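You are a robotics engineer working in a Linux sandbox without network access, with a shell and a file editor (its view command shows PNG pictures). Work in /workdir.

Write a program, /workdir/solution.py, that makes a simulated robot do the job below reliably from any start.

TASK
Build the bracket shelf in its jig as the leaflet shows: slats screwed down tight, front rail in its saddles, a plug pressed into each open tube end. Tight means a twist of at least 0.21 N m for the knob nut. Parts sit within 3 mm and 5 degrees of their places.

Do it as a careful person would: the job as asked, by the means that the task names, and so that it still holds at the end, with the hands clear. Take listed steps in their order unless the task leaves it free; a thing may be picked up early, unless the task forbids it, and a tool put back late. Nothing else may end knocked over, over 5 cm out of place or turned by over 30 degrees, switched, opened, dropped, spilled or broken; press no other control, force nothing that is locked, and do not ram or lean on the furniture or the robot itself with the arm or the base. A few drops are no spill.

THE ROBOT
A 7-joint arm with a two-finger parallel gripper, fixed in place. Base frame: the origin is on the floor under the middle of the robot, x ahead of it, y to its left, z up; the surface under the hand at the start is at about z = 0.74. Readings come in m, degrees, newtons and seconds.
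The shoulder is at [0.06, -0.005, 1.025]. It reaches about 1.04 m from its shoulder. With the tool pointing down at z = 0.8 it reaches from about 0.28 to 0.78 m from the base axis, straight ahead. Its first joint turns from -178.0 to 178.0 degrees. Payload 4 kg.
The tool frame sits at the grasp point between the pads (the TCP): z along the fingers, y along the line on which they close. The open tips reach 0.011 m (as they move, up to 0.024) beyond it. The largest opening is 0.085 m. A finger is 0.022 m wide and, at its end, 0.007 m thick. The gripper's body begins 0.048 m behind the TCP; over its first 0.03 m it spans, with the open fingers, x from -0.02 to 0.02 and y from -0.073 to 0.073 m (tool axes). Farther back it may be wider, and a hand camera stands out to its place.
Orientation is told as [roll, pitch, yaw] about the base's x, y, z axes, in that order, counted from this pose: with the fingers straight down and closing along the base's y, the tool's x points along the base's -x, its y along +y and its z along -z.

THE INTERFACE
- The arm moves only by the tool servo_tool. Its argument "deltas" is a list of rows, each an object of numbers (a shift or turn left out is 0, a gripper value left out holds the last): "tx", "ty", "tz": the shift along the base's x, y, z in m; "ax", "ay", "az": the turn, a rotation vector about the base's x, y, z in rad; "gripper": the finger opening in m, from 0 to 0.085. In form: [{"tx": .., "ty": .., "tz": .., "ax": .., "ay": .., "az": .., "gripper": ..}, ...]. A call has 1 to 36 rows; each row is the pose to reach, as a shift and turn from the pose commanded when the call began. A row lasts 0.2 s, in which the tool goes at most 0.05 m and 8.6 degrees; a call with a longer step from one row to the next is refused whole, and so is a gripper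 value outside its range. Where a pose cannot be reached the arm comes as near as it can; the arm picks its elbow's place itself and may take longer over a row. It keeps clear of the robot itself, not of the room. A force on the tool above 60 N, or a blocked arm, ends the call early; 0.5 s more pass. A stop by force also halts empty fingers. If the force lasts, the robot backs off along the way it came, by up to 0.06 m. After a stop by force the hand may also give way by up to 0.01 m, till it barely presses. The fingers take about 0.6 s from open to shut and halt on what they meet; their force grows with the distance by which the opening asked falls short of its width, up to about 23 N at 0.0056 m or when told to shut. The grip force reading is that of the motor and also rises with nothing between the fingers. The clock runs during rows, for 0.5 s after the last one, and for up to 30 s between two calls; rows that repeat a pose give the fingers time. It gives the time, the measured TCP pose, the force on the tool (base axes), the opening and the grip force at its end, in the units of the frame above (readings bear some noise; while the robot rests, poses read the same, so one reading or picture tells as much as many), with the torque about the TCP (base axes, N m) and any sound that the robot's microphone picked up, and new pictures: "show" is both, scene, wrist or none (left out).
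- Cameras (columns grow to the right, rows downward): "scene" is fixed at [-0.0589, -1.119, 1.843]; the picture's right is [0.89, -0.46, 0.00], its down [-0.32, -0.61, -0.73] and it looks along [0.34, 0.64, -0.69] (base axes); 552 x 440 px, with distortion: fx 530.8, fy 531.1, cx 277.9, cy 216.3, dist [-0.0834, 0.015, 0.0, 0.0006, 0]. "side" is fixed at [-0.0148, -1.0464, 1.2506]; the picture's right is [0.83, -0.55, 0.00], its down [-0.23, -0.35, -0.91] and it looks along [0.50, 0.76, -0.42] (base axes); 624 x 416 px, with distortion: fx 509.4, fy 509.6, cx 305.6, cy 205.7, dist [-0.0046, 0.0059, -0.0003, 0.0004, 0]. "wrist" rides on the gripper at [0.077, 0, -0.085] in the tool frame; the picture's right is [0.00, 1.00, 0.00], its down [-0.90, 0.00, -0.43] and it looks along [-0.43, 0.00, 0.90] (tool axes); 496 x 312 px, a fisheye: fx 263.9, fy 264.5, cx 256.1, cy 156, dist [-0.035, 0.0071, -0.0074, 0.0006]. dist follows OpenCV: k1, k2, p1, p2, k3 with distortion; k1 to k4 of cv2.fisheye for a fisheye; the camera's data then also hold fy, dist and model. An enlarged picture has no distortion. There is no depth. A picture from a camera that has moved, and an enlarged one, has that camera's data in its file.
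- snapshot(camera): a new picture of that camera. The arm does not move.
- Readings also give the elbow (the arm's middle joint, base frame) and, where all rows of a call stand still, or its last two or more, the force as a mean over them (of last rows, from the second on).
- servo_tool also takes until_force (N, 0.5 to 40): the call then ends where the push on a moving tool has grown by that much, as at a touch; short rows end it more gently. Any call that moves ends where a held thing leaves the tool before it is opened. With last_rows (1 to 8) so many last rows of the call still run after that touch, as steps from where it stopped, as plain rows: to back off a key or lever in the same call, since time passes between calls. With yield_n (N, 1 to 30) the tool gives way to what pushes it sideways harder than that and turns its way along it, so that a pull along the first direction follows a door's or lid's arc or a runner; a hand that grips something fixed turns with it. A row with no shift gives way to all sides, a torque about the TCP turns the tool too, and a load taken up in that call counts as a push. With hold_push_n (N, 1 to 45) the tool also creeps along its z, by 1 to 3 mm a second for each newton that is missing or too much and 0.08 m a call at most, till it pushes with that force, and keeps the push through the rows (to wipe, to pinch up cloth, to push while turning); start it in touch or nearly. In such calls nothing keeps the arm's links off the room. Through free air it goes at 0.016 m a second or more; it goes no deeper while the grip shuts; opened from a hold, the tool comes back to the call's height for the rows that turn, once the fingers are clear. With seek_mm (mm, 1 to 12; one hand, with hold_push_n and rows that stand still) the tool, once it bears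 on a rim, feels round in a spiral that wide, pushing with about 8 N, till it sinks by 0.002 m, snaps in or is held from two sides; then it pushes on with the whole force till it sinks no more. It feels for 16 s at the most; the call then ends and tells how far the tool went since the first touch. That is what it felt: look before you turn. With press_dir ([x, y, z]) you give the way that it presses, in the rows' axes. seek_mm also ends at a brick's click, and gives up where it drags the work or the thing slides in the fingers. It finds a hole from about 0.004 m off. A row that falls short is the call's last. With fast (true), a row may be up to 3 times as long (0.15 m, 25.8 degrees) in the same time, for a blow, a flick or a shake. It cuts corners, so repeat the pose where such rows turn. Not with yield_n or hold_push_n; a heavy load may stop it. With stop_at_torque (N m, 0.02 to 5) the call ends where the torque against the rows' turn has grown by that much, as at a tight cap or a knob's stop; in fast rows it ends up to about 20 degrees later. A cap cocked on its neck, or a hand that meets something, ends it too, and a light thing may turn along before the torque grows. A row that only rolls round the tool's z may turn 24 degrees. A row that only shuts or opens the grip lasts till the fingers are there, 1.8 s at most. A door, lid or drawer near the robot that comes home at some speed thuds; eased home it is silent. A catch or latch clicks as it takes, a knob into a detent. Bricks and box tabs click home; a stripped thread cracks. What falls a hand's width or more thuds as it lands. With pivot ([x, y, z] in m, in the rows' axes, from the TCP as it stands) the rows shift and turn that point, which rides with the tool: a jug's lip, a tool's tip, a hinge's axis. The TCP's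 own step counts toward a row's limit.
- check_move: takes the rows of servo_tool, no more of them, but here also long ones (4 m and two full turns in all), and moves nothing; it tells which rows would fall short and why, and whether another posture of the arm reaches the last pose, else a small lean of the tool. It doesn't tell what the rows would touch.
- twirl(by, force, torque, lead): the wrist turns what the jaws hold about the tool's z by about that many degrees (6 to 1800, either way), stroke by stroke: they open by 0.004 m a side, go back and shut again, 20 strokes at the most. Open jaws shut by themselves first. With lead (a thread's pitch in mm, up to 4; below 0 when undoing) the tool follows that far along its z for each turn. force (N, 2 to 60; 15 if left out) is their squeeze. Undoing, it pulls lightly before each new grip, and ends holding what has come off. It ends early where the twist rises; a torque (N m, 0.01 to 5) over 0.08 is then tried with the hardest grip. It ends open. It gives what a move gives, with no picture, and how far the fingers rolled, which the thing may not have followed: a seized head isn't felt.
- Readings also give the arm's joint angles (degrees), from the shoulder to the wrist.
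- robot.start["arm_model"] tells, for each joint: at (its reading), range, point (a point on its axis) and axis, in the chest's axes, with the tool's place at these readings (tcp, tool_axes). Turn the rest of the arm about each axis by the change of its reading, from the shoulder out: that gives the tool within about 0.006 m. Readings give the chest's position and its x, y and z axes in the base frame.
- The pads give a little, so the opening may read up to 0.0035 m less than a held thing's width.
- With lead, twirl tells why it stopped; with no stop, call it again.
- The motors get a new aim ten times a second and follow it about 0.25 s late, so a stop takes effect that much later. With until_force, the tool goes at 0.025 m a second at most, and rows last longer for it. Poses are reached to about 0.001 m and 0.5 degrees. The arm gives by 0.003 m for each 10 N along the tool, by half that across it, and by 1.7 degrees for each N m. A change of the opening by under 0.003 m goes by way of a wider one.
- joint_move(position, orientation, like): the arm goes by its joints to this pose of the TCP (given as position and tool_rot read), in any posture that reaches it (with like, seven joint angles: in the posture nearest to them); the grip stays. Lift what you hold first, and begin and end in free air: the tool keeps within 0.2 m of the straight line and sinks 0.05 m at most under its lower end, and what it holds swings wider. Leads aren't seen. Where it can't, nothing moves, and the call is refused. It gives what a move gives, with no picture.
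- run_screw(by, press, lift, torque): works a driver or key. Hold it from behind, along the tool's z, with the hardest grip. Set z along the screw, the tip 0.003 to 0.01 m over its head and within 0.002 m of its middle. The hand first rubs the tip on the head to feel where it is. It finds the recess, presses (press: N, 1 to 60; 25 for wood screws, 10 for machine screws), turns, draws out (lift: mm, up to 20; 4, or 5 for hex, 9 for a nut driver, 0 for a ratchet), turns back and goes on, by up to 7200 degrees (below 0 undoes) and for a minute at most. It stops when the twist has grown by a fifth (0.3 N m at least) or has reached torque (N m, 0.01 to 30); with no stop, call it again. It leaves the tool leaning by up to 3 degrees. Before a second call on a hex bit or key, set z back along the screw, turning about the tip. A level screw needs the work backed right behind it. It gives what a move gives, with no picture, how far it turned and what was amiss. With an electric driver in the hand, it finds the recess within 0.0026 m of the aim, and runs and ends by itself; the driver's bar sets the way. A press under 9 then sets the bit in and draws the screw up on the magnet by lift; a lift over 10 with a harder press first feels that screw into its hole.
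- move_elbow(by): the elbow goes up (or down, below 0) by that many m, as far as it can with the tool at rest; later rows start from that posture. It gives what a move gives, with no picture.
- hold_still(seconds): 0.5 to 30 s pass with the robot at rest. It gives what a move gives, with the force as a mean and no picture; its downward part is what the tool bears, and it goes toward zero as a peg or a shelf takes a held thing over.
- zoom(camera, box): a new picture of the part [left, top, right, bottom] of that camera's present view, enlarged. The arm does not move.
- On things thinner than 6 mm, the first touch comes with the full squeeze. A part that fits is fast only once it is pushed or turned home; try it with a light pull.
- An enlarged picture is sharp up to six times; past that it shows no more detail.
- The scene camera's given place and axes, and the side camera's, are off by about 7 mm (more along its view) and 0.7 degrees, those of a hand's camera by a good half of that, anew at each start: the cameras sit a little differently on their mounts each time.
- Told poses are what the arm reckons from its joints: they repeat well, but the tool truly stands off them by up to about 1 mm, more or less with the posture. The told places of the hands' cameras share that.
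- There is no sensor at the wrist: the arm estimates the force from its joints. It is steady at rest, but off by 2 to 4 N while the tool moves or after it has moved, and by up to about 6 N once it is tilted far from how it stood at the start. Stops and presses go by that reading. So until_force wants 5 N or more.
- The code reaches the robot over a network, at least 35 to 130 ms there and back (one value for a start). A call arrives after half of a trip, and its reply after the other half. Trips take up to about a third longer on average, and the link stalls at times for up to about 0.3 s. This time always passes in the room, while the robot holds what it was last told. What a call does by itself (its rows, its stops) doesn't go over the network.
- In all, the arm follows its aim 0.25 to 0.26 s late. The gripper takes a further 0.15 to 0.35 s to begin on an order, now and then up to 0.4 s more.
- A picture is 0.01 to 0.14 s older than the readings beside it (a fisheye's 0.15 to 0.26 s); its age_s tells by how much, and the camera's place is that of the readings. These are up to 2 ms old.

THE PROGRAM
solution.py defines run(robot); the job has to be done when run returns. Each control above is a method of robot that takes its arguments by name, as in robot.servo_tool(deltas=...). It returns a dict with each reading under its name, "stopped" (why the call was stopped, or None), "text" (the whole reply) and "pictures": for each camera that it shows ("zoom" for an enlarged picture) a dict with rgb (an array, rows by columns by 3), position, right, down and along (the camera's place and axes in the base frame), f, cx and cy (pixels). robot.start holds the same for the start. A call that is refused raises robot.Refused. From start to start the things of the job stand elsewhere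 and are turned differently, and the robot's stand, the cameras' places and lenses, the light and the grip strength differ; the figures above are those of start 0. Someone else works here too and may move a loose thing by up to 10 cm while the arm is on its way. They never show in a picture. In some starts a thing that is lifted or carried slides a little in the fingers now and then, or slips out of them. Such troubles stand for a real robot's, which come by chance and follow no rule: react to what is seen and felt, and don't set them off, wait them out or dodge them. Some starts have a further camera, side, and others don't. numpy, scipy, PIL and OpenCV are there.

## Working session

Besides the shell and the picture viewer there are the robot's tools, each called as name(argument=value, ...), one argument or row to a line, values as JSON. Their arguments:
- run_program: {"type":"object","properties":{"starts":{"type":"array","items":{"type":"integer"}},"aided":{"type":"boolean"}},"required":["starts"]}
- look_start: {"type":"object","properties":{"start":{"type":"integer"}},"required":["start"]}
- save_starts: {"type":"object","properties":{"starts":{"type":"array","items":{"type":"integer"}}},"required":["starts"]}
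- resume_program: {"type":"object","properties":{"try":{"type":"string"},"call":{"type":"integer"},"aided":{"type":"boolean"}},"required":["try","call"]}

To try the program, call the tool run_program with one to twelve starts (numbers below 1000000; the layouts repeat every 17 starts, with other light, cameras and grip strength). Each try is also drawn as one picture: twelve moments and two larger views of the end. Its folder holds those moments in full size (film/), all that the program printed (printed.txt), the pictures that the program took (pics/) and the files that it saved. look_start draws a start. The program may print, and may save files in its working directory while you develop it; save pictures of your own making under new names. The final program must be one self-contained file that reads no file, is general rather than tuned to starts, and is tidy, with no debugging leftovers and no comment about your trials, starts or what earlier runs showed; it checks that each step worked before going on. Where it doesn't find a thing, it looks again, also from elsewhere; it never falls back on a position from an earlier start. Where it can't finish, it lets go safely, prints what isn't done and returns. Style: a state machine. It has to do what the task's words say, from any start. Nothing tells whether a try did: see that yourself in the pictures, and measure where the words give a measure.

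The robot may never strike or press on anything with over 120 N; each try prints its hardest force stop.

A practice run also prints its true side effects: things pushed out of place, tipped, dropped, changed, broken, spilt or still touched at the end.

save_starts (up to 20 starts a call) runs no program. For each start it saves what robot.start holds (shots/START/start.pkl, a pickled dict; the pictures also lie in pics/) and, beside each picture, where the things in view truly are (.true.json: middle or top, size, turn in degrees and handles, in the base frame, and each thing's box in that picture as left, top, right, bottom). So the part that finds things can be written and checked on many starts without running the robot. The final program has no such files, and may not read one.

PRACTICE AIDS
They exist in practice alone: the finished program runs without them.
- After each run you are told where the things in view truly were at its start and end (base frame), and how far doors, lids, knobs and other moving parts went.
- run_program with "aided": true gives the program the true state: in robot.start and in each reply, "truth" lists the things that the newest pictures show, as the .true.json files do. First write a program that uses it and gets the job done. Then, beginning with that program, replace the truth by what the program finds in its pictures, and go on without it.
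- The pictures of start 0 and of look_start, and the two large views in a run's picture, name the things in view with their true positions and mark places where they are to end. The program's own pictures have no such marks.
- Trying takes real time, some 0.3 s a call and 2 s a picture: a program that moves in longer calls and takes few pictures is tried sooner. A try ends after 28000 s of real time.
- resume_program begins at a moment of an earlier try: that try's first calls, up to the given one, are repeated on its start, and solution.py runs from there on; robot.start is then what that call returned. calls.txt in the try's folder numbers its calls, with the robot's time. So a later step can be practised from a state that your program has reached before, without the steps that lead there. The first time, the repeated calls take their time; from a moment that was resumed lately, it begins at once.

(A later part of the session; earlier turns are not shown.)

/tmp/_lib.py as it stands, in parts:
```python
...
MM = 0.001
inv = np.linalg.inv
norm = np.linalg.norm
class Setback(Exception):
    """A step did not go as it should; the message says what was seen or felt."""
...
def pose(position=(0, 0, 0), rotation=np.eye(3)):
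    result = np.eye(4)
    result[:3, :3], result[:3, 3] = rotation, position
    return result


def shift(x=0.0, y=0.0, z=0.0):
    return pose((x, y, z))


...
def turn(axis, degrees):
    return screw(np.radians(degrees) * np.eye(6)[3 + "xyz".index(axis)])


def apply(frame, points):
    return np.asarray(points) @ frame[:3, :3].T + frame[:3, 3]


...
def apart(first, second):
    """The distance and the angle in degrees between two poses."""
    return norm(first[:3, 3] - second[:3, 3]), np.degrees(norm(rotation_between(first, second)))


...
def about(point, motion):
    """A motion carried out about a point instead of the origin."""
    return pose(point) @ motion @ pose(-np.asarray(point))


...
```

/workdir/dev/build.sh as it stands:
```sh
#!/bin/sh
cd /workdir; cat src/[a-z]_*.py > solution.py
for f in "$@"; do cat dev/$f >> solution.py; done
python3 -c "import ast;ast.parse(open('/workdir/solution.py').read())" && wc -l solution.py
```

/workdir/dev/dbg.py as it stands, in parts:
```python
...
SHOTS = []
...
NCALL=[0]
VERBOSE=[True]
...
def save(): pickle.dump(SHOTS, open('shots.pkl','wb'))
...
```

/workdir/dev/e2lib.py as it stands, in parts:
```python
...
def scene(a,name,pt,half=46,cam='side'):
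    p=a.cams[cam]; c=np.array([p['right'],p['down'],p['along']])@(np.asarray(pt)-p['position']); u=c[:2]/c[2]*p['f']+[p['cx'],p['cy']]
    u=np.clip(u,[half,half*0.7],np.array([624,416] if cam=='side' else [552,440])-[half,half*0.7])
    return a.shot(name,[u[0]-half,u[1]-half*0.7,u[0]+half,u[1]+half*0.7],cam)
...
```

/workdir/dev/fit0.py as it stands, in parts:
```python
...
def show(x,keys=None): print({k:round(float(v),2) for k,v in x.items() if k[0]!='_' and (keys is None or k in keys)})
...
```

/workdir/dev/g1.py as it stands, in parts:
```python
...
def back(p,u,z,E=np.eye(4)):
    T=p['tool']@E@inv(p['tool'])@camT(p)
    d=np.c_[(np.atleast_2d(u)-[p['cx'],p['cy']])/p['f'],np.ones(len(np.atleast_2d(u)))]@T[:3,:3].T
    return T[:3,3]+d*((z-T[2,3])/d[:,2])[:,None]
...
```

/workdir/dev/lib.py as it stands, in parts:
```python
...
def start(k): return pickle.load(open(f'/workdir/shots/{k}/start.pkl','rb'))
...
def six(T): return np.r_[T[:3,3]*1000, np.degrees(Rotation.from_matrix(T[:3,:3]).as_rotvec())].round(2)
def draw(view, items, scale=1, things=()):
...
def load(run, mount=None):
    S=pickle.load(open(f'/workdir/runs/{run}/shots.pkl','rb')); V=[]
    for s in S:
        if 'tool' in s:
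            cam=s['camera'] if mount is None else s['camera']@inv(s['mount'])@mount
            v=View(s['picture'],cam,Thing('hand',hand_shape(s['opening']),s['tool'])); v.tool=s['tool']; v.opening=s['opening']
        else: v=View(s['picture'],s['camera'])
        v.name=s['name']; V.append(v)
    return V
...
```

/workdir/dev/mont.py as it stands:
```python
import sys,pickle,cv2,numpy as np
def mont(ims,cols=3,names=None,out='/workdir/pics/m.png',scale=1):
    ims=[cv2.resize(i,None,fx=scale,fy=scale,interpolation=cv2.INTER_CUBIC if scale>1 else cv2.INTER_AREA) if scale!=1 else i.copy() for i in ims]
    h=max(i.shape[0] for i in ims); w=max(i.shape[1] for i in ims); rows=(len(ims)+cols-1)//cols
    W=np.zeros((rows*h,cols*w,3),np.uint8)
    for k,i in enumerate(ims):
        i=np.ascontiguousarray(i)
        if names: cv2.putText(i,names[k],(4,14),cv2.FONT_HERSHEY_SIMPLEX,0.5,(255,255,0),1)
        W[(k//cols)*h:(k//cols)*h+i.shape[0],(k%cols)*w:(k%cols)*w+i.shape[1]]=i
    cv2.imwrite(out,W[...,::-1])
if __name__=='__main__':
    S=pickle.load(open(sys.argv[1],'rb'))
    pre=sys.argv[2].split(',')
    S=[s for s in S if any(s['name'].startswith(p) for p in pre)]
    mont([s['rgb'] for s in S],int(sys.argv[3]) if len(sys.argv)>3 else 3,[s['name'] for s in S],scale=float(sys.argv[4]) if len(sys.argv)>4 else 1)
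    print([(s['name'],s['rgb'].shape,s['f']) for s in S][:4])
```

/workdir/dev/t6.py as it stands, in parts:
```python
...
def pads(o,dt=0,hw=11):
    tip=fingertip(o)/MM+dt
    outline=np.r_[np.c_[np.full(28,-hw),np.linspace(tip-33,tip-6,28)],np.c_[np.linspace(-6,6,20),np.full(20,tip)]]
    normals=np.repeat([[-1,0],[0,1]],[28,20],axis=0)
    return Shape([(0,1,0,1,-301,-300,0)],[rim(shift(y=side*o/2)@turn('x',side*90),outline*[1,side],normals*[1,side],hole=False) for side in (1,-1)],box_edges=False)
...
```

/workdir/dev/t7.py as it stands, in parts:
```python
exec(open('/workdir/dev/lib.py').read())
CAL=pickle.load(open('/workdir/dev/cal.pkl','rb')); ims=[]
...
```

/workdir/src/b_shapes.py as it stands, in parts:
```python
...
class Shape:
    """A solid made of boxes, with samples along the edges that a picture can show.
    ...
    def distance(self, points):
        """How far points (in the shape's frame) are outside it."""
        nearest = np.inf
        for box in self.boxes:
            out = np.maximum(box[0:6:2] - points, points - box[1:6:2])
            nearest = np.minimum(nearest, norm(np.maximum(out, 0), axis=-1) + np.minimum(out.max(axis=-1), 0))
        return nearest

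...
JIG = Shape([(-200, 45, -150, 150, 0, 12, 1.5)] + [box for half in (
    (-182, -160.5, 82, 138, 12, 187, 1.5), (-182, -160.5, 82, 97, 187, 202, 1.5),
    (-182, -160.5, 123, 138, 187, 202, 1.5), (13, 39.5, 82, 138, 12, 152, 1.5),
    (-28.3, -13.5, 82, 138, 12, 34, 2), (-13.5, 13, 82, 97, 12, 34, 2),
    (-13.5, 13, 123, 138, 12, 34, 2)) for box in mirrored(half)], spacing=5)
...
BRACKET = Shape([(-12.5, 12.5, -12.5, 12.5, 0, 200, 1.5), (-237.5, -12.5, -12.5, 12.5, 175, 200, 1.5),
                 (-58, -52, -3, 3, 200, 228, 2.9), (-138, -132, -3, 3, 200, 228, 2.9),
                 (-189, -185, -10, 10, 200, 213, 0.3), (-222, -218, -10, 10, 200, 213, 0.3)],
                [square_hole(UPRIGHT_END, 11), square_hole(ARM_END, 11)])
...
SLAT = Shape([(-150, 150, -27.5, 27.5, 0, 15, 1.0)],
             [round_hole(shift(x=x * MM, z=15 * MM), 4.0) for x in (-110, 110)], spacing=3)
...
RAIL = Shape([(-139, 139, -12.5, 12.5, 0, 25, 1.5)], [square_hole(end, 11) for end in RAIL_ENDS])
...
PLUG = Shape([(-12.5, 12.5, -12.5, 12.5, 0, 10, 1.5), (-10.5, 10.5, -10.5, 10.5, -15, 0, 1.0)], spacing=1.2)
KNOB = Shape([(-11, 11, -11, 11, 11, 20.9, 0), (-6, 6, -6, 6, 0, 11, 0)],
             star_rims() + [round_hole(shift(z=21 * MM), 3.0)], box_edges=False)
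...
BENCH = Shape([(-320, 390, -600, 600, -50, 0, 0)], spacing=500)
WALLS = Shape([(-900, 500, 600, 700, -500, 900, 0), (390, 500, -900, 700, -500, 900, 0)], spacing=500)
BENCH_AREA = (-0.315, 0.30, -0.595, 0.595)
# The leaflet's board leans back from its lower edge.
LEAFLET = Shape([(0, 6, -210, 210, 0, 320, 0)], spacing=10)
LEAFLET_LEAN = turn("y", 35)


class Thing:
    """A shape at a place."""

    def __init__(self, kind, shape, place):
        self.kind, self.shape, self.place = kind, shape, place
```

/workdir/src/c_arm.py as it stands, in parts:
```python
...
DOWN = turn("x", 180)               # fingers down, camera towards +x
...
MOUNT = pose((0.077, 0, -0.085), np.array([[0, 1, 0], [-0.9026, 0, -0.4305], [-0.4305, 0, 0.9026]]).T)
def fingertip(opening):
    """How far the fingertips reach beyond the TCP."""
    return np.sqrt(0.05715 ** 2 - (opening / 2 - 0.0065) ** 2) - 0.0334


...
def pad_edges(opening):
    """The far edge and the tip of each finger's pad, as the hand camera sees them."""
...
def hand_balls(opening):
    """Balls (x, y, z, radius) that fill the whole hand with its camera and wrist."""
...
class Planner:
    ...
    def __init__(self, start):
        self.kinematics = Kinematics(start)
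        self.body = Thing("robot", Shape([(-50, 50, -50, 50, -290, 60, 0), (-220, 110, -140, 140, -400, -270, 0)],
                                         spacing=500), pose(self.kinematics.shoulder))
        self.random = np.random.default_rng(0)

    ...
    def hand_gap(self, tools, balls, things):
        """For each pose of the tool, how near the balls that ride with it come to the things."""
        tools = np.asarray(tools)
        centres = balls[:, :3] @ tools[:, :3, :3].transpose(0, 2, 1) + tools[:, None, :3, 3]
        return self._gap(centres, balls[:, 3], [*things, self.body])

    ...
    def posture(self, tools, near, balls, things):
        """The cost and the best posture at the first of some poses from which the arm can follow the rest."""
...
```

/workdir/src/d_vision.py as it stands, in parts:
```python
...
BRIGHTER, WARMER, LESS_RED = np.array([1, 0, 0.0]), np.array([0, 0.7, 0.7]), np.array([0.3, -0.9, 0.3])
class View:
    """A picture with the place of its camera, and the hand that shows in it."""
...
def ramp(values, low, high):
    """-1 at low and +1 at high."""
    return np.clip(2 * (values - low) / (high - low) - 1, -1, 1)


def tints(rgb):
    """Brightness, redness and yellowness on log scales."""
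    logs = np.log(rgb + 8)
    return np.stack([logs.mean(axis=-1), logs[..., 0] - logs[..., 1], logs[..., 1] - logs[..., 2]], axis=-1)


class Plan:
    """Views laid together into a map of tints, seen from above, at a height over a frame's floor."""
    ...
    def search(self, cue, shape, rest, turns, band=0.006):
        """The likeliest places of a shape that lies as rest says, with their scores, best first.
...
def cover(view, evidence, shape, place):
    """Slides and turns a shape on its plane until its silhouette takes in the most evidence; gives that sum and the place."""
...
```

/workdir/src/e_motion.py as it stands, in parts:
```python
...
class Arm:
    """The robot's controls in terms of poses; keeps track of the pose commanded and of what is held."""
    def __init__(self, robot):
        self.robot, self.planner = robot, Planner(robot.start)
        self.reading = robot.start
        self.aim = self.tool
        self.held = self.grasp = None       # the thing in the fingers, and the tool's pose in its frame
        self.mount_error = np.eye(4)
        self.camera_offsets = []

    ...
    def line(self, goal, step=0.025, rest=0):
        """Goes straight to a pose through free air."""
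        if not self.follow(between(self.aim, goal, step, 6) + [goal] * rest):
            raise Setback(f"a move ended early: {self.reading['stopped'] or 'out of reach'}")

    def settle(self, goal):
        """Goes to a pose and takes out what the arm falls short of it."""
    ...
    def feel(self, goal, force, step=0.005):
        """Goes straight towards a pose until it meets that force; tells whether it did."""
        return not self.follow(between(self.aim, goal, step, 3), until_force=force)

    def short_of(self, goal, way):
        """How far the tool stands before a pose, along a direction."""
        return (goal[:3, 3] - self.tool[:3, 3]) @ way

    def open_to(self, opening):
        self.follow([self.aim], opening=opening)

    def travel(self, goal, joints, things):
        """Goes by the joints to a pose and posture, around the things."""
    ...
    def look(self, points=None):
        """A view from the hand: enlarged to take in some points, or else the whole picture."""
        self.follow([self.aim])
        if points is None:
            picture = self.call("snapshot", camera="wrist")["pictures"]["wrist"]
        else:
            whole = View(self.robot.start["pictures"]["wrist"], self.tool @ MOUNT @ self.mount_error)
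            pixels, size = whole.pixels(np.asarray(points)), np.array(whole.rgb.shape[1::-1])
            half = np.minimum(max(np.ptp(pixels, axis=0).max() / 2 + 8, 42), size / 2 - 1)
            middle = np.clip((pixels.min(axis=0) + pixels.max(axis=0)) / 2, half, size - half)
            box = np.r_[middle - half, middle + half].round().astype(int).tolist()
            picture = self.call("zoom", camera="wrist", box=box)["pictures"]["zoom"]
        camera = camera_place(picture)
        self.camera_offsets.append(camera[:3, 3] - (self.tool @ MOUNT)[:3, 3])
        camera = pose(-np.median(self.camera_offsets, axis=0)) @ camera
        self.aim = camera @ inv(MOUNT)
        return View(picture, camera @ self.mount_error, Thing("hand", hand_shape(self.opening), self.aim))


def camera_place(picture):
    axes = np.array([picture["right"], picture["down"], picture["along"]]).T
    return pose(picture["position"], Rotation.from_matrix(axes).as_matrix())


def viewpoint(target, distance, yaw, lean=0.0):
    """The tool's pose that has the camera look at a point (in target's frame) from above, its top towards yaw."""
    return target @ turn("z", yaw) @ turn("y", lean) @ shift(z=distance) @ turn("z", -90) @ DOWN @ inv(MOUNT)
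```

View /workdir/pics/m.png

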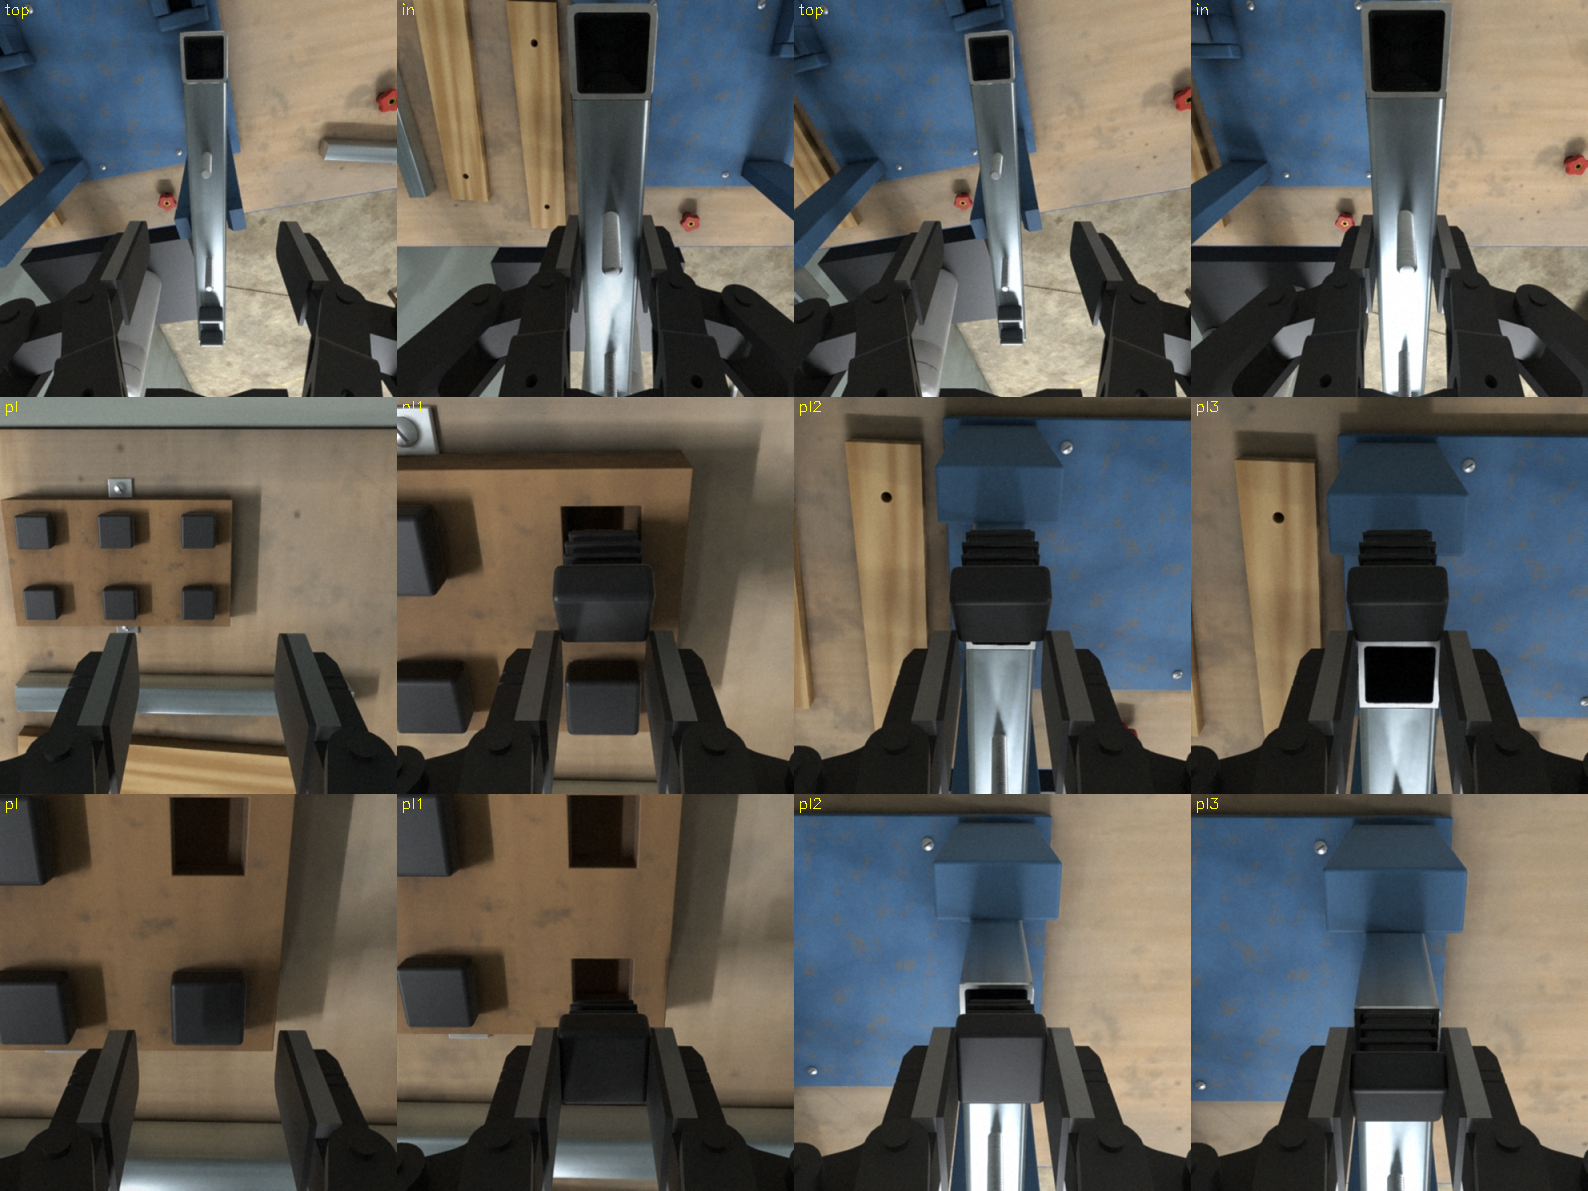

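```bash
cd /workdir; python3 - <<'EOF'
p='/workdir/src/b_shapes.py'; s=open(p).read()
s=s.replace('''LEAFLET = Shape([(0, 6, -210, 210, 0, 320, 0)], spacing=10)
LEAFLET_LEAN = turn("y", 35)
''','''LEAFLET = Shape([(0, 4, -210, 210, 0, 297, 0)], spacing=10)
LEAFLET_LEAN = turn("y", 28)
LEAFLET_FOOT = Shape([(0, 40, -210, 210, 0, 1, 0)], spacing=500)

# The piece of the holder round one plug, and the room that is kept clear until the bench has been seen.
PEDESTAL = Shape([(-32, 32, -32, 32, -21, 0, 0)], spacing=500)
UNSEEN = Shape([(-320, 390, -600, 600, 0, 250, 0)], spacing=500)
''')
s=s.replace('''    def __init__(self, kind, shape, place):
        self.kind, self.shape, self.place = kind, shape, place
''','''    def __init__(self, shape, place):
        self.shape, self.place = shape, place

    @property
    def corners(self):
        return apply(self.place, self.shape.points(1))

    @property
    def middle(self):
        return (self.corners.min(axis=0) + self.corners.max(axis=0)) / 2

    def gap(self, points):
        """How near some points come to it."""
        return self.shape.distance(apply(inv(self.place), points)).min()
''')
open(p,'w').write(s)
p='/workdir/src/c_arm.py'; s=open(p).read()
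s=s.replace('''Thing("robot", Shape([(-50, 50, -50, 50, -290, 60, 0), (-220, 110, -140, 140, -400, -270, 0)],
                                         spacing=500), pose(self.kinematics.shoulder))''','''Thing(Shape([(-50, 50, -50, 50, -290, 60, 0), (-220, 110, -140, 140, -400, -270, 0)], spacing=500),
                          pose(self.kinematics.shoulder))''')
open(p,'w').write(s)
p='/workdir/src/e_motion.py'; s=open(p).read()
s=s.replace('Thing("hand", hand_shape','Thing(hand_shape')
s=s.replace('''            self.aim = self.tool
            if reply["stopped"]:
                raise Setback(f"a journey ended early: {reply['stopped']}")
''','''            self.aim = self.tool if reply["stopped"] else tool
            if reply["stopped"]:
                raise Setback(f"a journey ended early: {reply['stopped']}")
''')
open(p,'w').write(s)
p='/workdir/dev/lib.py'; s=open(p).read()
s=s.replace("Thing('hand',hand_shape","Thing(hand_shape")
open(p,'w').write(s)
EOF
cat > src/f_bench.py <<'EOF'
# ---------------------------------------------------------------- the bench and what lies on it

TABLE = shift(z=0.74)


def blue(tint):
    return ramp(-tint[..., 1] - tint[..., 2], -0.2, 0.5)


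# The cues below take tints that are counted from the bench top's.

def steel(tint):
    warmth = tint[..., 1] + tint[..., 2]
    return np.minimum(ramp(warmth, -0.1, -0.3), ramp(warmth, -0.85, -0.6))


def pine(tint):
    return ramp(tint[..., 2], 0.04, 0.13)


def red(tint):
    return ramp(tint[..., 1], 0.2, 0.5)


def black(tint):
    return np.minimum(ramp(tint[..., 0], -0.3, -0.6), steel(tint - 0.05))


def paper(tint):
    return np.minimum(ramp(tint[..., 1] + tint[..., 2], -0.05, -0.2), ramp(tint[..., 0], -0.4, -0.1))


class Kind:
    """A kind of part: its shape, its looks, and the ways it can lie, each with the turns to try."""

    def __init__(self, name, count, shape, cue, tone, rests):
        self.name, self.count, self.shape, self.cue, self.tone, self.rests = name, count, shape, cue, np.array(tone), rests


PLUG_UPRIGHT = shift(z=0.021)
PLUG_LYING = shift(z=0.0125) @ turn("y", 90)

BRACKETS = Kind("bracket", 2, BRACKET, steel, WARMER,
                [(shift(0.11, 0.11 * face, 0.0125) @ turn("x", 90 * face), range(0, 360, 3)) for face in (-1, 1)])
SLATS = Kind("slat", 2, SLAT, pine, (0, -0.2, -0.9), [(np.eye(4), range(0, 180, 2))])
RAILS = Kind("rail", 1, RAIL, steel, WARMER, [(np.eye(4), range(0, 180, 2))])
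KNOBS = Kind("knob", 4, KNOB, red, LESS_RED, [(np.eye(4), [0])])
PLUGS = Kind("plug", 6, PLUG, black, (0.6, 0.55, 0.55), [(PLUG_UPRIGHT, range(0, 90, 10))])
KINDS = BRACKETS, SLATS, RAILS, KNOBS, PLUGS


class Part(Thing):
    """A part of the shelf; it is loose until it has been brought to the jig."""

    def __init__(self, kind, place):
        super().__init__(kind.shape, place)
        self.kind, self.loose = kind, True


class Bench:
    """Knows where things are, finds out by looking, and takes the hand about among them."""

    def __init__(self, arm):
        self.arm, self.planner = arm, arm.planner
        self.jig, self.top, self.walls = (Thing(shape, np.eye(4)) for shape in (JIG, BENCH, WALLS))
        self.fixtures, self.parts = [self.jig, self.top, self.walls], []
        self.wood = None

    def things(self, *left_out):
        return [thing for thing in self.fixtures + self.parts if thing is not self.arm.held and thing not in left_out]

    def loose(self, kind):
        return [part for part in self.parts if part.kind is kind and part.loose and part is not self.arm.held]

    def go(self, tools):
        """Takes the tool to the first of some poses, in a posture from which it can follow the rest."""
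        arm, things = self.arm, self.things()
        _, joints = self.planner.posture(tools, arm.joints, arm.balls(), things)
        if joints is None:
            raise Setback("the arm cannot reach the place")
        arm.travel(tools[0], joints, things)

    def cost(self, tools):
        """How awkward it is for the arm to follow some poses."""
        return self.planner.posture(tools, self.arm.joints, self.arm.balls(), self.things())[0]

    def look_at(self, target, distance, yaws, leans, points=None):
        """A view of a place from the handiest of some directions, or None if none can be reached."""
        tools = [viewpoint(target, distance, yaw, lean) for yaw in yaws for lean in leans]
        gaps = self.planner.hand_gap(tools, self.arm.balls(), self.things())
        costs = [self.cost([tool]) if gap > 0.02 else np.inf for tool, gap in zip(tools, gaps)]
        if not np.isfinite(min(costs)):
            return None
        self.go([tools[np.argmin(costs)]])
        return self.arm.look(points)

    def tour(self):
        """Views of the jig from all sides and of the whole bench top."""
        stops = (((-0.075, 0, 0.08), 0.36, (180,), (20, 30)), ((-0.10, -0.42, 0), 0.40, (-135, -90, -45), (0, 12)),
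                 ((-0.06, -0.20, 0), 0.40, (-135, -90, -45), (0, 12)), ((-0.075, 0, 0.08), 0.32, (-110, -90), (15, 25)),
                 ((-0.24, -0.05, 0), 0.40, (-90, -45, 0), (0, 12)), ((-0.075, 0, 0.08), 0.34, (-20, 0, 20), (-20, -10, 0)),
                 ((-0.12, 0.42, 0), 0.40, (-45, 0, 45), (0, 12)), ((-0.10, 0.22, 0), 0.40, (0, 45), (0, 12)),
                 ((-0.075, 0, 0.08), 0.32, (45, 65), (15, 25)))
        unseen = Thing(UNSEEN, self.jig.place)
        self.fixtures.append(unseen)
        try:
            views = [self.look_at(self.jig.place @ pose(point), *way) for point, *way in stops]
        finally:
            self.fixtures.remove(unseen)
        return [view for view in views if view]

    def place_jig(self, place):
        self.jig.place = self.top.place = self.walls.place = place

    def spot_jig(self, picture):
        """Finds about where the jig stands from a picture of the whole scene."""
        view = View(picture, camera_place(picture))
        found = Plan([view], TABLE, (0, 1.0, -0.9, 0.6), 0.011, 0.006).search(blue, JIG, np.eye(4), range(0, 360, 5), band=0.015)
        if not found:
            raise Setback("the jig is not in sight")
        turned = [found[0][1] @ about((-0.078, 0, 0), turn("z", angle)) for angle in (0, 90, 180, 270)]
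        self.place_jig(max((cover(view, blue(tints(view.rgb)), JIG, place) for place in turned), key=lambda pair: pair[0])[1])

    def calibrate(self, views):
        """Finds the jig exactly, and how the hand camera sits: the jig tells its turn, the fingers its shift."""
        place = cover(views[0], blue(tints(views[0].rgb)), JIG, self.jig.place)[1]
        place, agreement, error = fit(views, JIG, place, (10, 10, 1, 0, 0, 2), (15, 10, 6, 4, 2), WARMER,
                                      mount_doubt=(4, 4, 5, 0.5, 0.5, 0.5))
        for _ in range(3):
            fingers = [View(view.picture, MOUNT @ self.arm.mount_error @ error) for view in views]
            shifted = fit(fingers, pad_edges(self.arm.opening), np.eye(4), np.zeros(6), (2, 1, 0.7), BRIGHTER,
                          mount_doubt=(2, 2, 2, 0, 0, 0))[2]
            for view in views:
                view.camera = view.camera @ shifted
            place, agreement, turned = fit(views, JIG, place, (3, 3, 3, 0.1, 0.1, 1), (3, 1.5, 1.5), WARMER,
                                           mount_doubt=(0, 0, 0, 0.5, 0.5, 0.5))
            error = error @ shifted @ turned
        if agreement < 0.5:
            raise Setback("the jig is not where the scene camera shows it")
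        self.place_jig(place)
        self.arm.mount_error = self.arm.mount_error @ error

    def find_leaflet(self, views):
        plan = Plan(views, self.jig.place, BENCH_AREA, 0, 0.004, [self.jig])
        self.wood = np.median(plan.tints[plan.seen], axis=0)
        feet = plan.search(lambda tint: paper(tint - self.wood), LEAFLET_FOOT, np.eye(4), range(-30, 31, 2), band=0.012)
        fits = [fit(views, LEAFLET, foot @ LEAFLET_LEAN, (10, 10, 0, 0, 2, 3), (20, 10, 5, 3), things=[self.jig], axes=foot)
                for _, foot in feet[:5]]
        place, agreement, _ = max(fits, key=lambda result: result[1], default=(None, 0, None))
        if agreement > 0.45:
            self.fixtures.append(Thing(LEAFLET, place))

    def standing(self, *left_out):
        """What rises far enough from the bench to hide things."""
        return [thing for thing in self.things(self.top, self.walls, *left_out)
                if thing.corners[:, 2].max() > self.jig.place[2, 3] + 0.06]

    def refine(self, part, views, doubt=3.0):
        """Corrects the place of a part that lies on something level; gives the agreement."""
        views = sorted(views, key=lambda view: norm(view.camera[:3, 3] - part.middle))[:3]
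        spin = 30 if part.kind is KNOBS else 4
        place, agreement, _ = fit(views, part.shape, part.place, (doubt, doubt, 0.7, 0, 0, spin), (1.5 * doubt, doubt, 2, 1.2, 1),
                                  part.kind.tone, self.standing(part), axes=pose(part.middle, self.jig.place[:3, :3]))
        if agreement > 0.45:
            part.place = place
        return agreement

    def find_parts(self, views, kinds=KINDS, area=BENCH_AREA):
        """Adds the parts that lie in an area and are not yet known."""
        plan = Plan(views, self.jig.place, area, 0.02, 0.003, self.standing())
        for kind in kinds:
            found = [pair for rest, turns in kind.rests
                     for pair in plan.search(lambda tint: kind.cue(tint - self.wood), kind.shape, rest, turns)]
            for score, place in sorted(found, key=lambda pair: -pair[0]):
                part = Part(kind, place)
                points = apply(place, kind.shape.points(0.008))
                overlap = max((np.mean(other.shape.distance(apply(inv(other.place), points)) < 0.002) for other in self.parts), default=0)
                if sum(other.kind is kind for other in self.parts) == kind.count or score < 0.45:
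                    break
                if overlap < 0.15 and self.refine(part, views, 4.0) > 0.45:
                    self.parts.append(part)

    def survey(self):
        """Looks over the whole bench and finds the loose parts anew; the first time, the jig and the leaflet too."""
        self.arm.open_to(0.085)
        views = self.tour()
        if len(views) < 4:
            raise Setback("the bench cannot be looked over")
        first = self.wood is None
        if first:
            self.calibrate(views)
            self.find_leaflet(views)
        self.parts = [part for part in self.parts if not part.loose]
        self.find_parts(views)
        if first:
            self.fixtures += [Thing(PEDESTAL, plug.place) for plug in self.loose(PLUGS)]


EOF
cat > src/g_job.py <<'EOF'
# ---------------------------------------------------------------- handling parts

def raised(tool, height):
    return shift(z=height) @ tool


def from_above(point, yaw, opening):
    """A grasp straight down with the fingertips at a point and the camera towards yaw."""
    return pose(point) @ turn("z", yaw) @ DOWN @ shift(z=-fingertip(opening))


class Hand:
    """Picks parts up, keeps an eye on them, and lets them go."""

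    def __init__(self, arm, bench):
        self.arm, self.bench = arm, bench

    def choose(self, part, grasps, opening, width, hover):
        """The best of some (grasp, penalty) pairs: clear of other things and handy for the arm."""
        bench, balls, options = self.bench, hand_balls(opening), []
        for grasp, penalty in grasps:
            tool = part.place @ grasp
            way = [tool @ shift(z=-back) for back in (hover, 0.6 * hover, 0.03, 0.015, 0)]
            gap = min(bench.planner.hand_gap(way, balls, bench.things(part, bench.top)).min(),
                      bench.planner.hand_gap([tool], hand_balls(width), bench.things(part, bench.top))[0])
            if gap > 1.2 * MM:
                options.append((penalty + 60 / (gap / MM + 1), way, grasp))
        best = np.inf, None
        for penalty, way, grasp in sorted(options, key=lambda option: option[0]):
            if penalty < best[0]:
                best = min(best, (penalty + bench.cost([way[0], way[-1], raised(way[-1], 0.06)]), grasp), key=lambda pair: pair[0])
        if best[1] is None:
            raise Setback(f"the {part.kind.name} cannot be reached")
        return best[1]

    def pick(self, part, grasps, opening, width, hover=0.06, confirm=None):
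        """Takes a part with the best of some grasps, after a last look at it from just above."""
        arm, bench = self.arm, self.bench
        grasp = self.choose(part, grasps, opening, width, hover)
        arm.open_to(opening)
        tool = part.place @ grasp
        bench.go([tool @ shift(z=-hover), tool, raised(tool, 0.06)])
        view = arm.look(part.corners)
        if (confirm(view) if confirm else bench.refine(part, [view], 2.5)) < 0.45:
            raise Setback(f"the {part.kind.name} is no longer where it was seen")
        tool = part.place @ grasp
        arm.line(tool @ shift(z=-0.035))
        if arm.feel(tool, 10):
            raise Setback(f"the fingers met something beside the {part.kind.name}")
        arm.settle(tool)
        arm.open_to(0)
        if not -0.004 < arm.opening - width < 0.002:
            raise Setback(f"the fingers shut to {arm.opening / MM:.0f} mm on the {part.kind.name}")
        arm.held, arm.grasp = part, inv(part.place) @ arm.tool
        arm.line(raised(arm.aim, 0.05), step=0.012)

    def check_grasp(self, view, doubt, reaches=(6, 3, 1.5, 1), things=()):
        """Corrects how the held part sits in the fingers; doubt counts in the tool's axes at the pads."""
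        arm, part = self.arm, self.arm.held
        place, agreement, _ = fit([view], part.shape, arm.aim @ inv(arm.grasp), doubt, reaches, part.kind.tone, things,
                                  axes=arm.aim @ shift(z=0.015))
        if agreement < 0.3:
            raise Setback(f"the {part.kind.name} has shifted in the fingers")
        arm.grasp = inv(place) @ arm.aim
        part.place = place

    def release(self, opening, back=0.05):
        """Opens the fingers and draws them back."""
        arm = self.arm
        arm.held.place = arm.tool @ inv(arm.grasp)
        arm.open_to(opening)
        arm.held = None
        arm.line(arm.aim @ shift(z=-back), step=0.015)


# ---------------------------------------------------------------- the job

SIDES = {"left": 1, "right": -1}


class Job:
    def __init__(self, robot):
        self.arm = Arm(robot)
        self.bench = Bench(self.arm)
        self.hand = Hand(self.arm, self.bench)
        self.built = {}

    def socket(self, side):
        return self.bench.jig.place @ shift(0, SIDES[side] * 0.11, 0.012)

    def get_to_know(self):
        self.bench.spot_jig(self.arm.robot.start["pictures"]["scene"])
        self.bench.survey()

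    def fetch_bracket(self):
        """Takes a bracket by its side and stands it in a fork of the jig, where it can be taken from above."""
        arm, bench = self.arm, self.bench
        part = min(bench.loose(BRACKETS), key=lambda part: norm(part.middle - bench.jig.middle))
        face = np.sign(part.place[2, 1])
        rest = (bench.jig.place @ shift(-0.171, face * 0.11, 0.198) @ turn("z", face * 12) @ turn("y", 5)
                @ shift(0.12, 0, -0.175))
        grasps = [shift(-0.076, -face * 0.0095, 0.1875) @ turn("x", -90 * face) @ from_above((0, 0, 0), yaw, 0.025) for yaw in (0, 180)]
        self.hand.pick(part, [(grasp, bench.cost([raised(rest @ grasp, 0.06), rest @ grasp])) for grasp in grasps], 0.045, 0.025, hover=0.1)
        bench.go([raised(rest @ arm.grasp, 0.06), rest @ arm.grasp])
        self.hand.check_grasp(arm.look(), (3, 0.3, 2, 0.5, 3, 0.5), things=[bench.jig])
        goal = rest @ arm.grasp
        arm.line(raised(goal, 0.012))
        if not arm.feel(raised(goal, -0.005), 10) or arm.short_of(goal, (0, 0, -1)) > 0.005:
            raise Setback("the bracket did not come down in the fork")
        part.loose = False
        self.hand.release(0.05)
        arm.line(raised(arm.aim, 0.1))
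        return part

    def seat_bracket(self, part, side):
        arm, bench, seat = self.arm, self.bench, self.socket(side)

        def confirm(view):
            part.place, agreement, _ = fit([view], BRACKET, part.place, (3, 3, 1, 2, 2, 3), (8, 5, 3, 1.5, 1), WARMER, [bench.jig],
                                           axes=part.place @ shift(-0.12, 0, 0.175))
            return agreement

        self.hand.pick(part, [(from_above((-0.076, 0, 0.179), 0, 0.025), 0)], 0.06, 0.025, hover=0.09, confirm=confirm)
        hover = seat @ shift(-0.025, 0, 0.05) @ arm.grasp
        arm.line(hover) if apart(arm.aim, hover)[0] < 0.1 else bench.go([hover, seat @ arm.grasp])
        self.hand.check_grasp(arm.look(), (3, 0.3, 2, 0.3, 2, 0.3), things=[bench.jig])
        leaning = about((0, 0, 0.1875), turn("y", -1.5))
        arm.line(seat @ shift(-0.015, 0, 0.034) @ arm.grasp)
        arm.settle(seat @ shift(-0.0015, 0, 0.034) @ leaning @ arm.grasp)
        arm.feel(seat @ shift(-0.0015, 0, 0.016) @ leaning @ arm.grasp, 15) or arm.feel(seat @ shift(z=-0.002) @ arm.grasp, 15)
        if arm.short_of(seat @ arm.grasp, (0, 0, -1)) > 0.003:
            raise Setback("the bracket's foot did not go into its socket")
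        self.hand.release(0.045, back=0.09)
        part.place = seat
        agreement = confirm(arm.look(part.corners))
        print("seated", six(inv(seat) @ part.place), agreement)
        part.place = seat
        self.built[side] = part


EOF
cat >> dev/dbg.py <<'EOF'
import io, base64, zlib
def _names():
    return {id(v):k for k,v in globals().items() if isinstance(v,(type,Shape,Kind)) or callable(v) and getattr(v,'__globals__',None) is globals()}
def snap(job,name):
    names=_names(); robot=job.arm.robot
    class P(pickle.Pickler):
        def persistent_id(s,o):
            return 'ROBOT' if o is robot else names.get(id(o))
    f=io.BytesIO(); job.arm.reading={k:v for k,v in job.arm.reading.items() if k!='pictures'}
    P(f).dump((job,NCALL[0]))
    open(f'state_{name}.pkl','wb').write(f.getvalue()); print('STATE',name,'call',NCALL[0],'t',job.arm.reading['t'])
def restore(robot):
    class U(pickle.Unpickler):
        def persistent_load(s,k): return robot if k=='ROBOT' else globals()[k]
    job,NCALL[0]=U(io.BytesIO(zlib.decompress(base64.b64decode(STATE)))).load()
    return job
_fit=fit
def fit(views,shape,place,doubt,*a,**k):
    r=_fit(views,shape,place,doubt,*a,**k)
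    if VERBOSE[0] and len(views)==1:
        ax=k.get('axes'); ax=place if ax is None else ax
        print('  fit',_names().get(id(shape)),six(inv(ax)@r[0]@inv(place)@ax),round(r[1],2))
        if SHOTS: SHOTS[-1].setdefault('fits',[]).append((_names().get(id(shape)),r[0],place))
    return r
EOF
python3 - <<'EOF'
p='/workdir/src/e_motion.py'; s=open(p).read()
s=s.replace('''        self.mount_error = np.eye(4)
''','''        self.lens, self.mount_error = robot.start["pictures"]["wrist"], np.eye(4)
''').replace('View(self.robot.start["pictures"]["wrist"], ','View(self.lens, ')
open(p,'w').write(s)
EOF
cat > dev/res.py <<'EOF'
import sys,base64,zlib,re
run,name=sys.argv[1:3]
b=open(f'/workdir/runs/{run}/state_{name}.pkl','rb').read()
open('/workdir/dev/state.py','w').write(f"\nSTATE={base64.b64encode(zlib.compress(b)).decode()!r}\n")
print([l for l in open(f'/workdir/runs/{run}/printed.txt') if l.startswith(f'STATE {name} ')])
EOF
cat > dev/x2.py <<'EOF'

def run(robot):
    job=Job(robot); VERBOSE[0]=False
    try:
        job.get_to_know(); print('jig',six(job.bench.jig.place),six(job.arm.mount_error),[p.kind.name[0] for p in job.bench.parts],len(job.bench.fixtures)); snap(job,'survey'); VERBOSE[0]=True
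        for side in SIDES:
            job.seat_bracket(job.fetch_bracket(),side); snap(job,side)
    finally:
        save()
EOF
dev/build.sh dbg.py x2.py
```

```text
1161 solution.py
```

run_program(
  starts=[0,20],
)

```text
start 0: the program crashed; ended at 69 s after 45 calls; force stops 0; side effects: shelf bracket0 is still touched; picture: runs/016_start0/film.png
truly, at the start (base frame, m): shelf bracket middle [0.448, -0.417, 0.752], turned 170.0 degrees; shelf bracket middle [0.38, -0.51, 0.752], turned 159.0 degrees; pine slat middle [0.396, 0.097, 0.747], turned -2.0 degrees; pine slat middle [0.446, 0.203, 0.747], turned -5.0 degrees; front rail middle [0.446, 0.283, 0.752], turned -1.0 degrees; knob nut middle [0.258, -0.121, 0.75], turned 43.0 degrees; knob nut middle [0.489, -0.468, 0.75], turned -84.0 degrees; knob nut middle [0.354, -0.455, 0.75], turned -56.0 degrees; knob nut middle [0.39, -0.541, 0.75], turned -108.0 degrees; tube plug middle [0.338, 0.426, 0.758], turned -90.0 degrees; tube plug middle [0.338, 0.37, 0.758], turned -90.0 degrees; tube plug middle [0.398, 0.426, 0.758], turned -90.0 degrees; tube plug middle [0.398, 0.37, 0.758], turned -90.0 degrees; tube plug middle [0.458, 0.426, 0.758], turned -90.0 degrees; tube plug middle [0.458, 0.37, 0.758], turned -90.0 degrees
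truly, at the end (base frame, m): shelf bracket middle [0.349, -0.213, 0.936], turned -102.0 degrees; shelf bracket middle [0.38, -0.51, 0.752], turned 159.0 degrees; pine slat middle [0.396, 0.097, 0.747], turned -2.0 degrees; pine slat middle [0.446, 0.203, 0.747], turned -5.0 degrees; front rail middle [0.446, 0.283, 0.752], turned -1.0 degrees; knob nut middle [0.258, -0.121, 0.75], turned 43.0 degrees; knob nut middle [0.489, -0.468, 0.75], turned -84.0 degrees; knob nut middle [0.354, -0.455, 0.75], turned -56.0 degrees; knob nut middle [0.39, -0.541, 0.75], turned -108.0 degrees; tube plug middle [0.338, 0.426, 0.758], turned -90.0 degrees; tube plug middle [0.338, 0.37, 0.758], turned -90.0 degrees; tube plug middle [0.398, 0.426, 0.758], turned -90.0 degrees; tube plug middle [0.398, 0.37, 0.758], turned -90.0 degrees; tube plug middle [0.458, 0.426, 0.758], turned -90.0 degrees; tube plug middle [0.458, 0.37, 0.758], turned -90.0 degrees
 0, 66, 43] 
  [33] joint_move   t=50.0 p=[0.4924, -0.3485, 0.8651] [-0.2, 0.0, 174.6] F=[-0.7, 1.5, 1.3] w=0.0451 g=0.1 q=[-39, 43, 0, 78, 0, 60, 34] 
  [34] servo_tool 1  t=50.8 p=[0.4924, -0.3484, 0.8657] [-0.1, 0.0, 174.7] F=[0.1, 1.5, 1.2] w=0.0451 g=0.0 q=[-39, 43, 0, 78, 0, 60, 34] 
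  fit BRACKET [-0.76  0.02 -0.32  0.   -0.   -0.1 ] 0.78
  [36] servo_tool 3  t=52.1 p=[0.4915, -0.3473, 0.8001] [-0.1, 0.0, 174.2] F=[-1.0, 0.8, -0.6] w=0.0451 g=0.1 q=[-39, 48, 0, 82, 0, 51, 34] 
  [37] servo_tool 7 {'until_force': 10} t=54.0 p=[0.492, -0.3478, 0.7653] [-0.1, 0.0, 174.2] F=[0.7, 0.1, 0.5] w=0.0451 g=0.0 q=[-39, 51, 0, 82, 0, 47, 34] 
  [38] servo_tool 2  t=55.0 p=[0.492, -0.3477, 0.7654] [-0.1, 0.0, 174.2] F=[0.9, 0.1, 0.4] w=0.0451 g=0.0 q=[-39, 51, 0, 82, 0, 47, 34] 
  [39] servo_tool 1  t=56.9 p=[0.492, -0.3479, 0.7654] [-0.1, 0.0, 174.2] F=[0.6, 0.0, 0.1] w=0.0248 g=22.7 q=[-39, 51, 0, 82, 0, 47, 34] 
  [40] servo_tool 5  t=58.4 p=[0.4914, -0.3478, 0.8156] [-0.2, 0.1, 174.1] F=[0.1, 3.1, -6.0] w=0.0248 g=22.2 q=[-39, 46, 0, 81, 0, 53, 34] 
  [41] joint_move   t=61.4 p=[0.4998, -0.3542, 1.2008] [23.2, 31.0, -178.9] F=[-1.5, 3.2, -5.9] w=0.0248 g=23.5 q=[-39, 8, 0, 81, 0, 53, 34] 
  [42] joint_move   t=65.4 p=[0.3886, -0.195, 1.1589] [-53.0, 3.8, 167.4] F=[-1.6, -1.3, -6.4] w=0.0248 g=22.3 q=[-88, 39, -60, 70, -18, 103, 18] 
  [43] joint_move   t=67.8 p=[0.3885, -0.2354, 1.0058] [-89.9, -5.2, 168.0] F=[-1.9, -3.8, -5.4] w=0.0248 g=23.1 q=[-89, 77, -60, 70, -18, 103, 18] 
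  [44] servo_tool 1  t=68.6 p=[0.3885, -0.2353, 1.0061] [-89.9, -5.2, 168.1] F=[-2.0, -4.3, -5.7] w=0.0248 g=22.8 q=[-88, 77, -60, 70, -18, 104, 18] 
  fit BRACKET [ 0.55  0.17 -0.01  0.08  0.62  0.16] 0.23
Traceback (most recent call last):
  File "solution.py", line 1159, in run
    job.seat_bracket(job.fetch_bracket(),side); snap(job,side)
                     ~~~~~~~~~~~~~~~~~^^
  File "solution.py", line 1062, in fetch_bracket
    self.hand.check_grasp(arm.look(), (3, 0.3, 2, 0.5, 3, 0.5), things=[bench.jig])
    ~~~~~~~~~~~~~~~~~~~~~^^^^^^^^^^^^^^^^^^^^^^^^^^^^^^^^^^^^^^^^^^^^^^^^^^^^^^^^^^
  File "solution.py", line 1020, in check_grasp
    raise Setback(f"the {part.kind.name} has shifted in the fingers")
<run_path>.Setback: the bracket has shifted in the fingers

start 20: the program crashed; ended at 72 s after 47 calls; force stops 0; side effects: shelf bracket0 is still touched; picture: runs/016_start20/film.png
truly, at the start (base frame, m): shelf bracket middle [0.242, -0.547, 0.752], turned 134.0 degrees; shelf bracket middle [0.105, -0.592, 0.752], turned 28.0 degrees; pine slat middle [0.577, -0.14, 0.747], turned -48.0 degrees; pine slat middle [0.65, -0.09, 0.747], turned -47.0 degrees; front rail middle [0.798, -0.07, 0.752], turned -47.0 degrees; knob nut middle [0.18, -0.36, 0.75], turned -120.0 degrees; knob nut middle [0.161, -0.531, 0.75], turned -120.0 degrees; knob nut middle [0.256, -0.261, 0.75], turned -88.0 degrees; knob nut middle [0.156, -0.613, 0.75], turned -122.0 degrees; tube plug middle [0.752, 0.133, 0.758], turned -135.0 degrees; tube plug middle [0.713, 0.093, 0.758], turned -135.0 degrees; tube plug middle [0.795, 0.09, 0.758], turned -135.0 degrees; tube plug middle [0.755, 0.051, 0.758], turned -135.0 degrees; tube plug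 middle [0.837, 0.048, 0.758], turned -135.0 degrees; tube plug middle [0.798, 0.008, 0.758], turned -135.0 degrees
truly, at the end (base frame, m): shelf bracket middle [0.308, -0.328, 0.937], turned -147.0 degrees; shelf bracket middle [0.105, -0.592, 0.752], turned 28.0 degrees; pine slat middle [0.577, -0.14, 0.747], turned -48.0 degrees; pine slat middle [0.65, -0.09, 0.747], turned -47.0 degrees; front rail middle [0.798, -0.07, 0.752], turned -47.0 degrees; knob nut middle [0.18, -0.36, 0.75], turned -120.0 degrees; knob nut middle [0.161, -0.531, 0.75], turned -120.0 degrees; knob nut middle [0.256, -0.261, 0.75], turned -88.0 degrees; knob nut middle [0.156, -0.613, 0.75], turned -122.0 degrees; tube plug middle [0.752, 0.133, 0.758], turned -135.0 degrees; tube plug middle [0.713, 0.093, 0.758], turned -135.0 degrees; tube plug middle [0.795, 0.09, 0.758], turned -135.0 degrees; tube plug middle [0.755, 0.051, 0.758], turned -135.0 degrees; tube plug middle [0.837, 0.048, 0.758], turned -135.0 degrees; tube plug middle [0.798, 0.008, 0.758], turned -135.0 degrees
  fit BRACKET [-0.24  0.2  -0.53  0.    0.   -0.16] 0.64
  [36] servo_tool 3  t=55.4 p=[0.3168, -0.5156, 0.7999] [0.3, -0.4, 139.2] F=[-0.5, 0.9, 1.4] w=0.0452 g=0.1 q=[-63, 50, 1, 76, 0, 54, 23] 
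  [37] servo_tool 8 {'until_force': 10} t=57.5 p=[0.3173, -0.5162, 0.7647] [0.3, -0.4, 139.2] F=[-0.4, 0.6, 1.9] w=0.0452 g=0.1 q=[-63, 53, 1, 77, 0, 50, 23] 
  [38] servo_tool 2  t=58.5 p=[0.3173, -0.5163, 0.7652] [0.3, -0.3, 139.2] F=[-0.2, 0.4, 1.9] w=0.0452 g=0.0 q=[-63, 53, 1, 77, 0, 50, 23] 
  [39] servo_tool 2  t=59.4 p=[0.3168, -0.5154, 0.7652] [-0.1, -0.1, 139.2] F=[0.3, 0.9, 1.7] w=0.0452 g=0.1 q=[-63, 53, 0, 77, -1, 50, 23] 
  [40] servo_tool 2  t=60.3 p=[0.3168, -0.5153, 0.7651] [-0.1, -0.1, 139.2] F=[0.7, 0.7, 1.7] w=0.0452 g=0.1 q=[-63, 53, 0, 77, -1, 50, 23] 
  [41] servo_tool 1  t=61.5 p=[0.3172, -0.5145, 0.7657] [-0.1, 0.0, 139.1] F=[-0.4, -0.3, 1.4] w=0.0248 g=43.4 q=[-63, 53, 0, 77, -1, 50, 23] 
  [42] servo_tool 5  t=63.0 p=[0.317, -0.5143, 0.8155] [-0.3, -0.2, 139.1] F=[-0.9, 0.7, -6.6] w=0.0248 g=43.7 q=[-63, 49, 0, 76, -1, 56, 23] 
  [43] joint_move   t=65.4 p=[0.3327, -0.5433, 1.0874] [10.0, 23.2, 141.1] F=[1.0, -0.2, -5.8] w=0.0248 g=43.8 q=[-63, 23, 1, 75, -1, 57, 23] 
  [44] joint_move   t=69.6 p=[0.3247, -0.347, 1.1431] [-71.3, 13.2, 124.1] F=[-2.2, -1.6, -3.4] w=0.0248 g=43.8 q=[-101, 32, -20, 87, -54, 98, 46] 
  [45] joint_move   t=71.5 p=[0.32, -0.3699, 1.0069] [-89.8, -4.9, 122.9] F=[-2.9, -2.9, -2.0] w=0.0248 g=43.5 q=[-102, 58, -20, 86, -53, 98, 46] 
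  [46] servo_tool 1  t=72.3 p=[0.3203, -0.3698, 1.0072] [-89.8, -4.9, 123.0] F=[-3.2, -2.3, -2.3] w=0.0248 g=44.0 q=[-102, 58, -20, 86, -53, 98, 46] 
  fit BRACKET [ 0.76 -0.03 -0.46 -0.03  1.52 -0.08] 0.28
Traceback (most recent call last):
  File "solution.py", line 1159, in run
    job.seat_bracket(job.fetch_bracket(),side); snap(job,side)
                     ~~~~~~~~~~~~~~~~~^^
  File "solution.py", line 1062, in fetch_bracket
    self.hand.check_grasp(arm.look(), (3, 0.3, 2, 0.5, 3, 0.5), things=[bench.jig])
    ~~~~~~~~~~~~~~~~~~~~~^^^^^^^^^^^^^^^^^^^^^^^^^^^^^^^^^^^^^^^^^^^^^^^^^^^^^^^^^^
  File "solution.py", line 1020, in check_grasp
    raise Setback(f"the {part.kind.name} has shifted in the fingers")
<run_path>.Setback: the bracket has shifted in the fingers
```

```bash
cd /workdir; cat > dev/show.py <<'EOF'
exec(open('/workdir/dev/lib.py').read())
# usage: show.py cols scale run:idx,idx ... (idx may be negative or a:b); suffix n for no overlay
cols=int(sys.argv[1]); scale=float(sys.argv[2]); ims=[]; names=[]
for a in sys.argv[3:]:
    run,sel=a.split(':',1); S=pickle.load(open(f'/workdir/runs/{run}/shots.pkl','rb')); V=load(run)
    for t in sel.split(','):
        plain=t.endswith('n'); t=t.rstrip('n')
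        idx=range(len(S))[slice(*[int(x) if x else None for x in t.split(':')])] if ':' in t else [int(t)%len(S)]
        for i in idx:
            items=[] if plain else [(globals()[n],p) for n,p,_ in S[i].get('fits',[]) if n in globals()]
            ims.append(draw(V[i],items,scale)); names.append(f"{run[:3]}/{run.split('start')[1]} #{S[i]['name']} c{S[i]['call']}")
mont(ims,cols,names)
EOF
python3 dev/show.py 2 1.5 016_start0:-2,-1 016_start20:-2,-1; head -3 runs/016_start0/printed.txt;  head -3 runs/016_start20/printed.txt
```

```text
jig [ 519.17 -102.26  739.83   -0.     -0.06   -0.06] [-1.44  0.08  5.5   0.1   0.   -0.08] ['b', 'b', 's', 's', 'r', 'k', 'k', 'k', 'k', 'p', 'p', 'p', 'p', 'p', 'p'] 10
STATE survey call 30 t 39.3
  [31] servo_tool 1  t=46.7 p=[0.4855, -0.0565, 1.0246] [-0.1, 0.5, -135.9] F=[-0.2, -0.1, 0.5] w=0.0451 g=0.0 q=[-7, 18, 1, 89, -1, 73, 53] 
jig [ 506.08 -367.55  739.64    0.02    0.09  -45.02] [-0.14  3.01 -3.15 -0.13 -0.25  0.21] ['b', 'b', 's', 's', 'r', 'k', 'k', 'k', 'k', 'p', 'p', 'p', 'p', 'p', 'p'] 10
STATE survey call 30 t 41.7
  [31] servo_tool 1  t=48.8 p=[0.5298, -0.3088, 1.0244] [0.0, 0.7, 179.8] F=[-1.7, 1.3, 0.5] w=0.0452 g=0.0 q=[-34, 36, -1, 60, 0, 84, 33] 
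```

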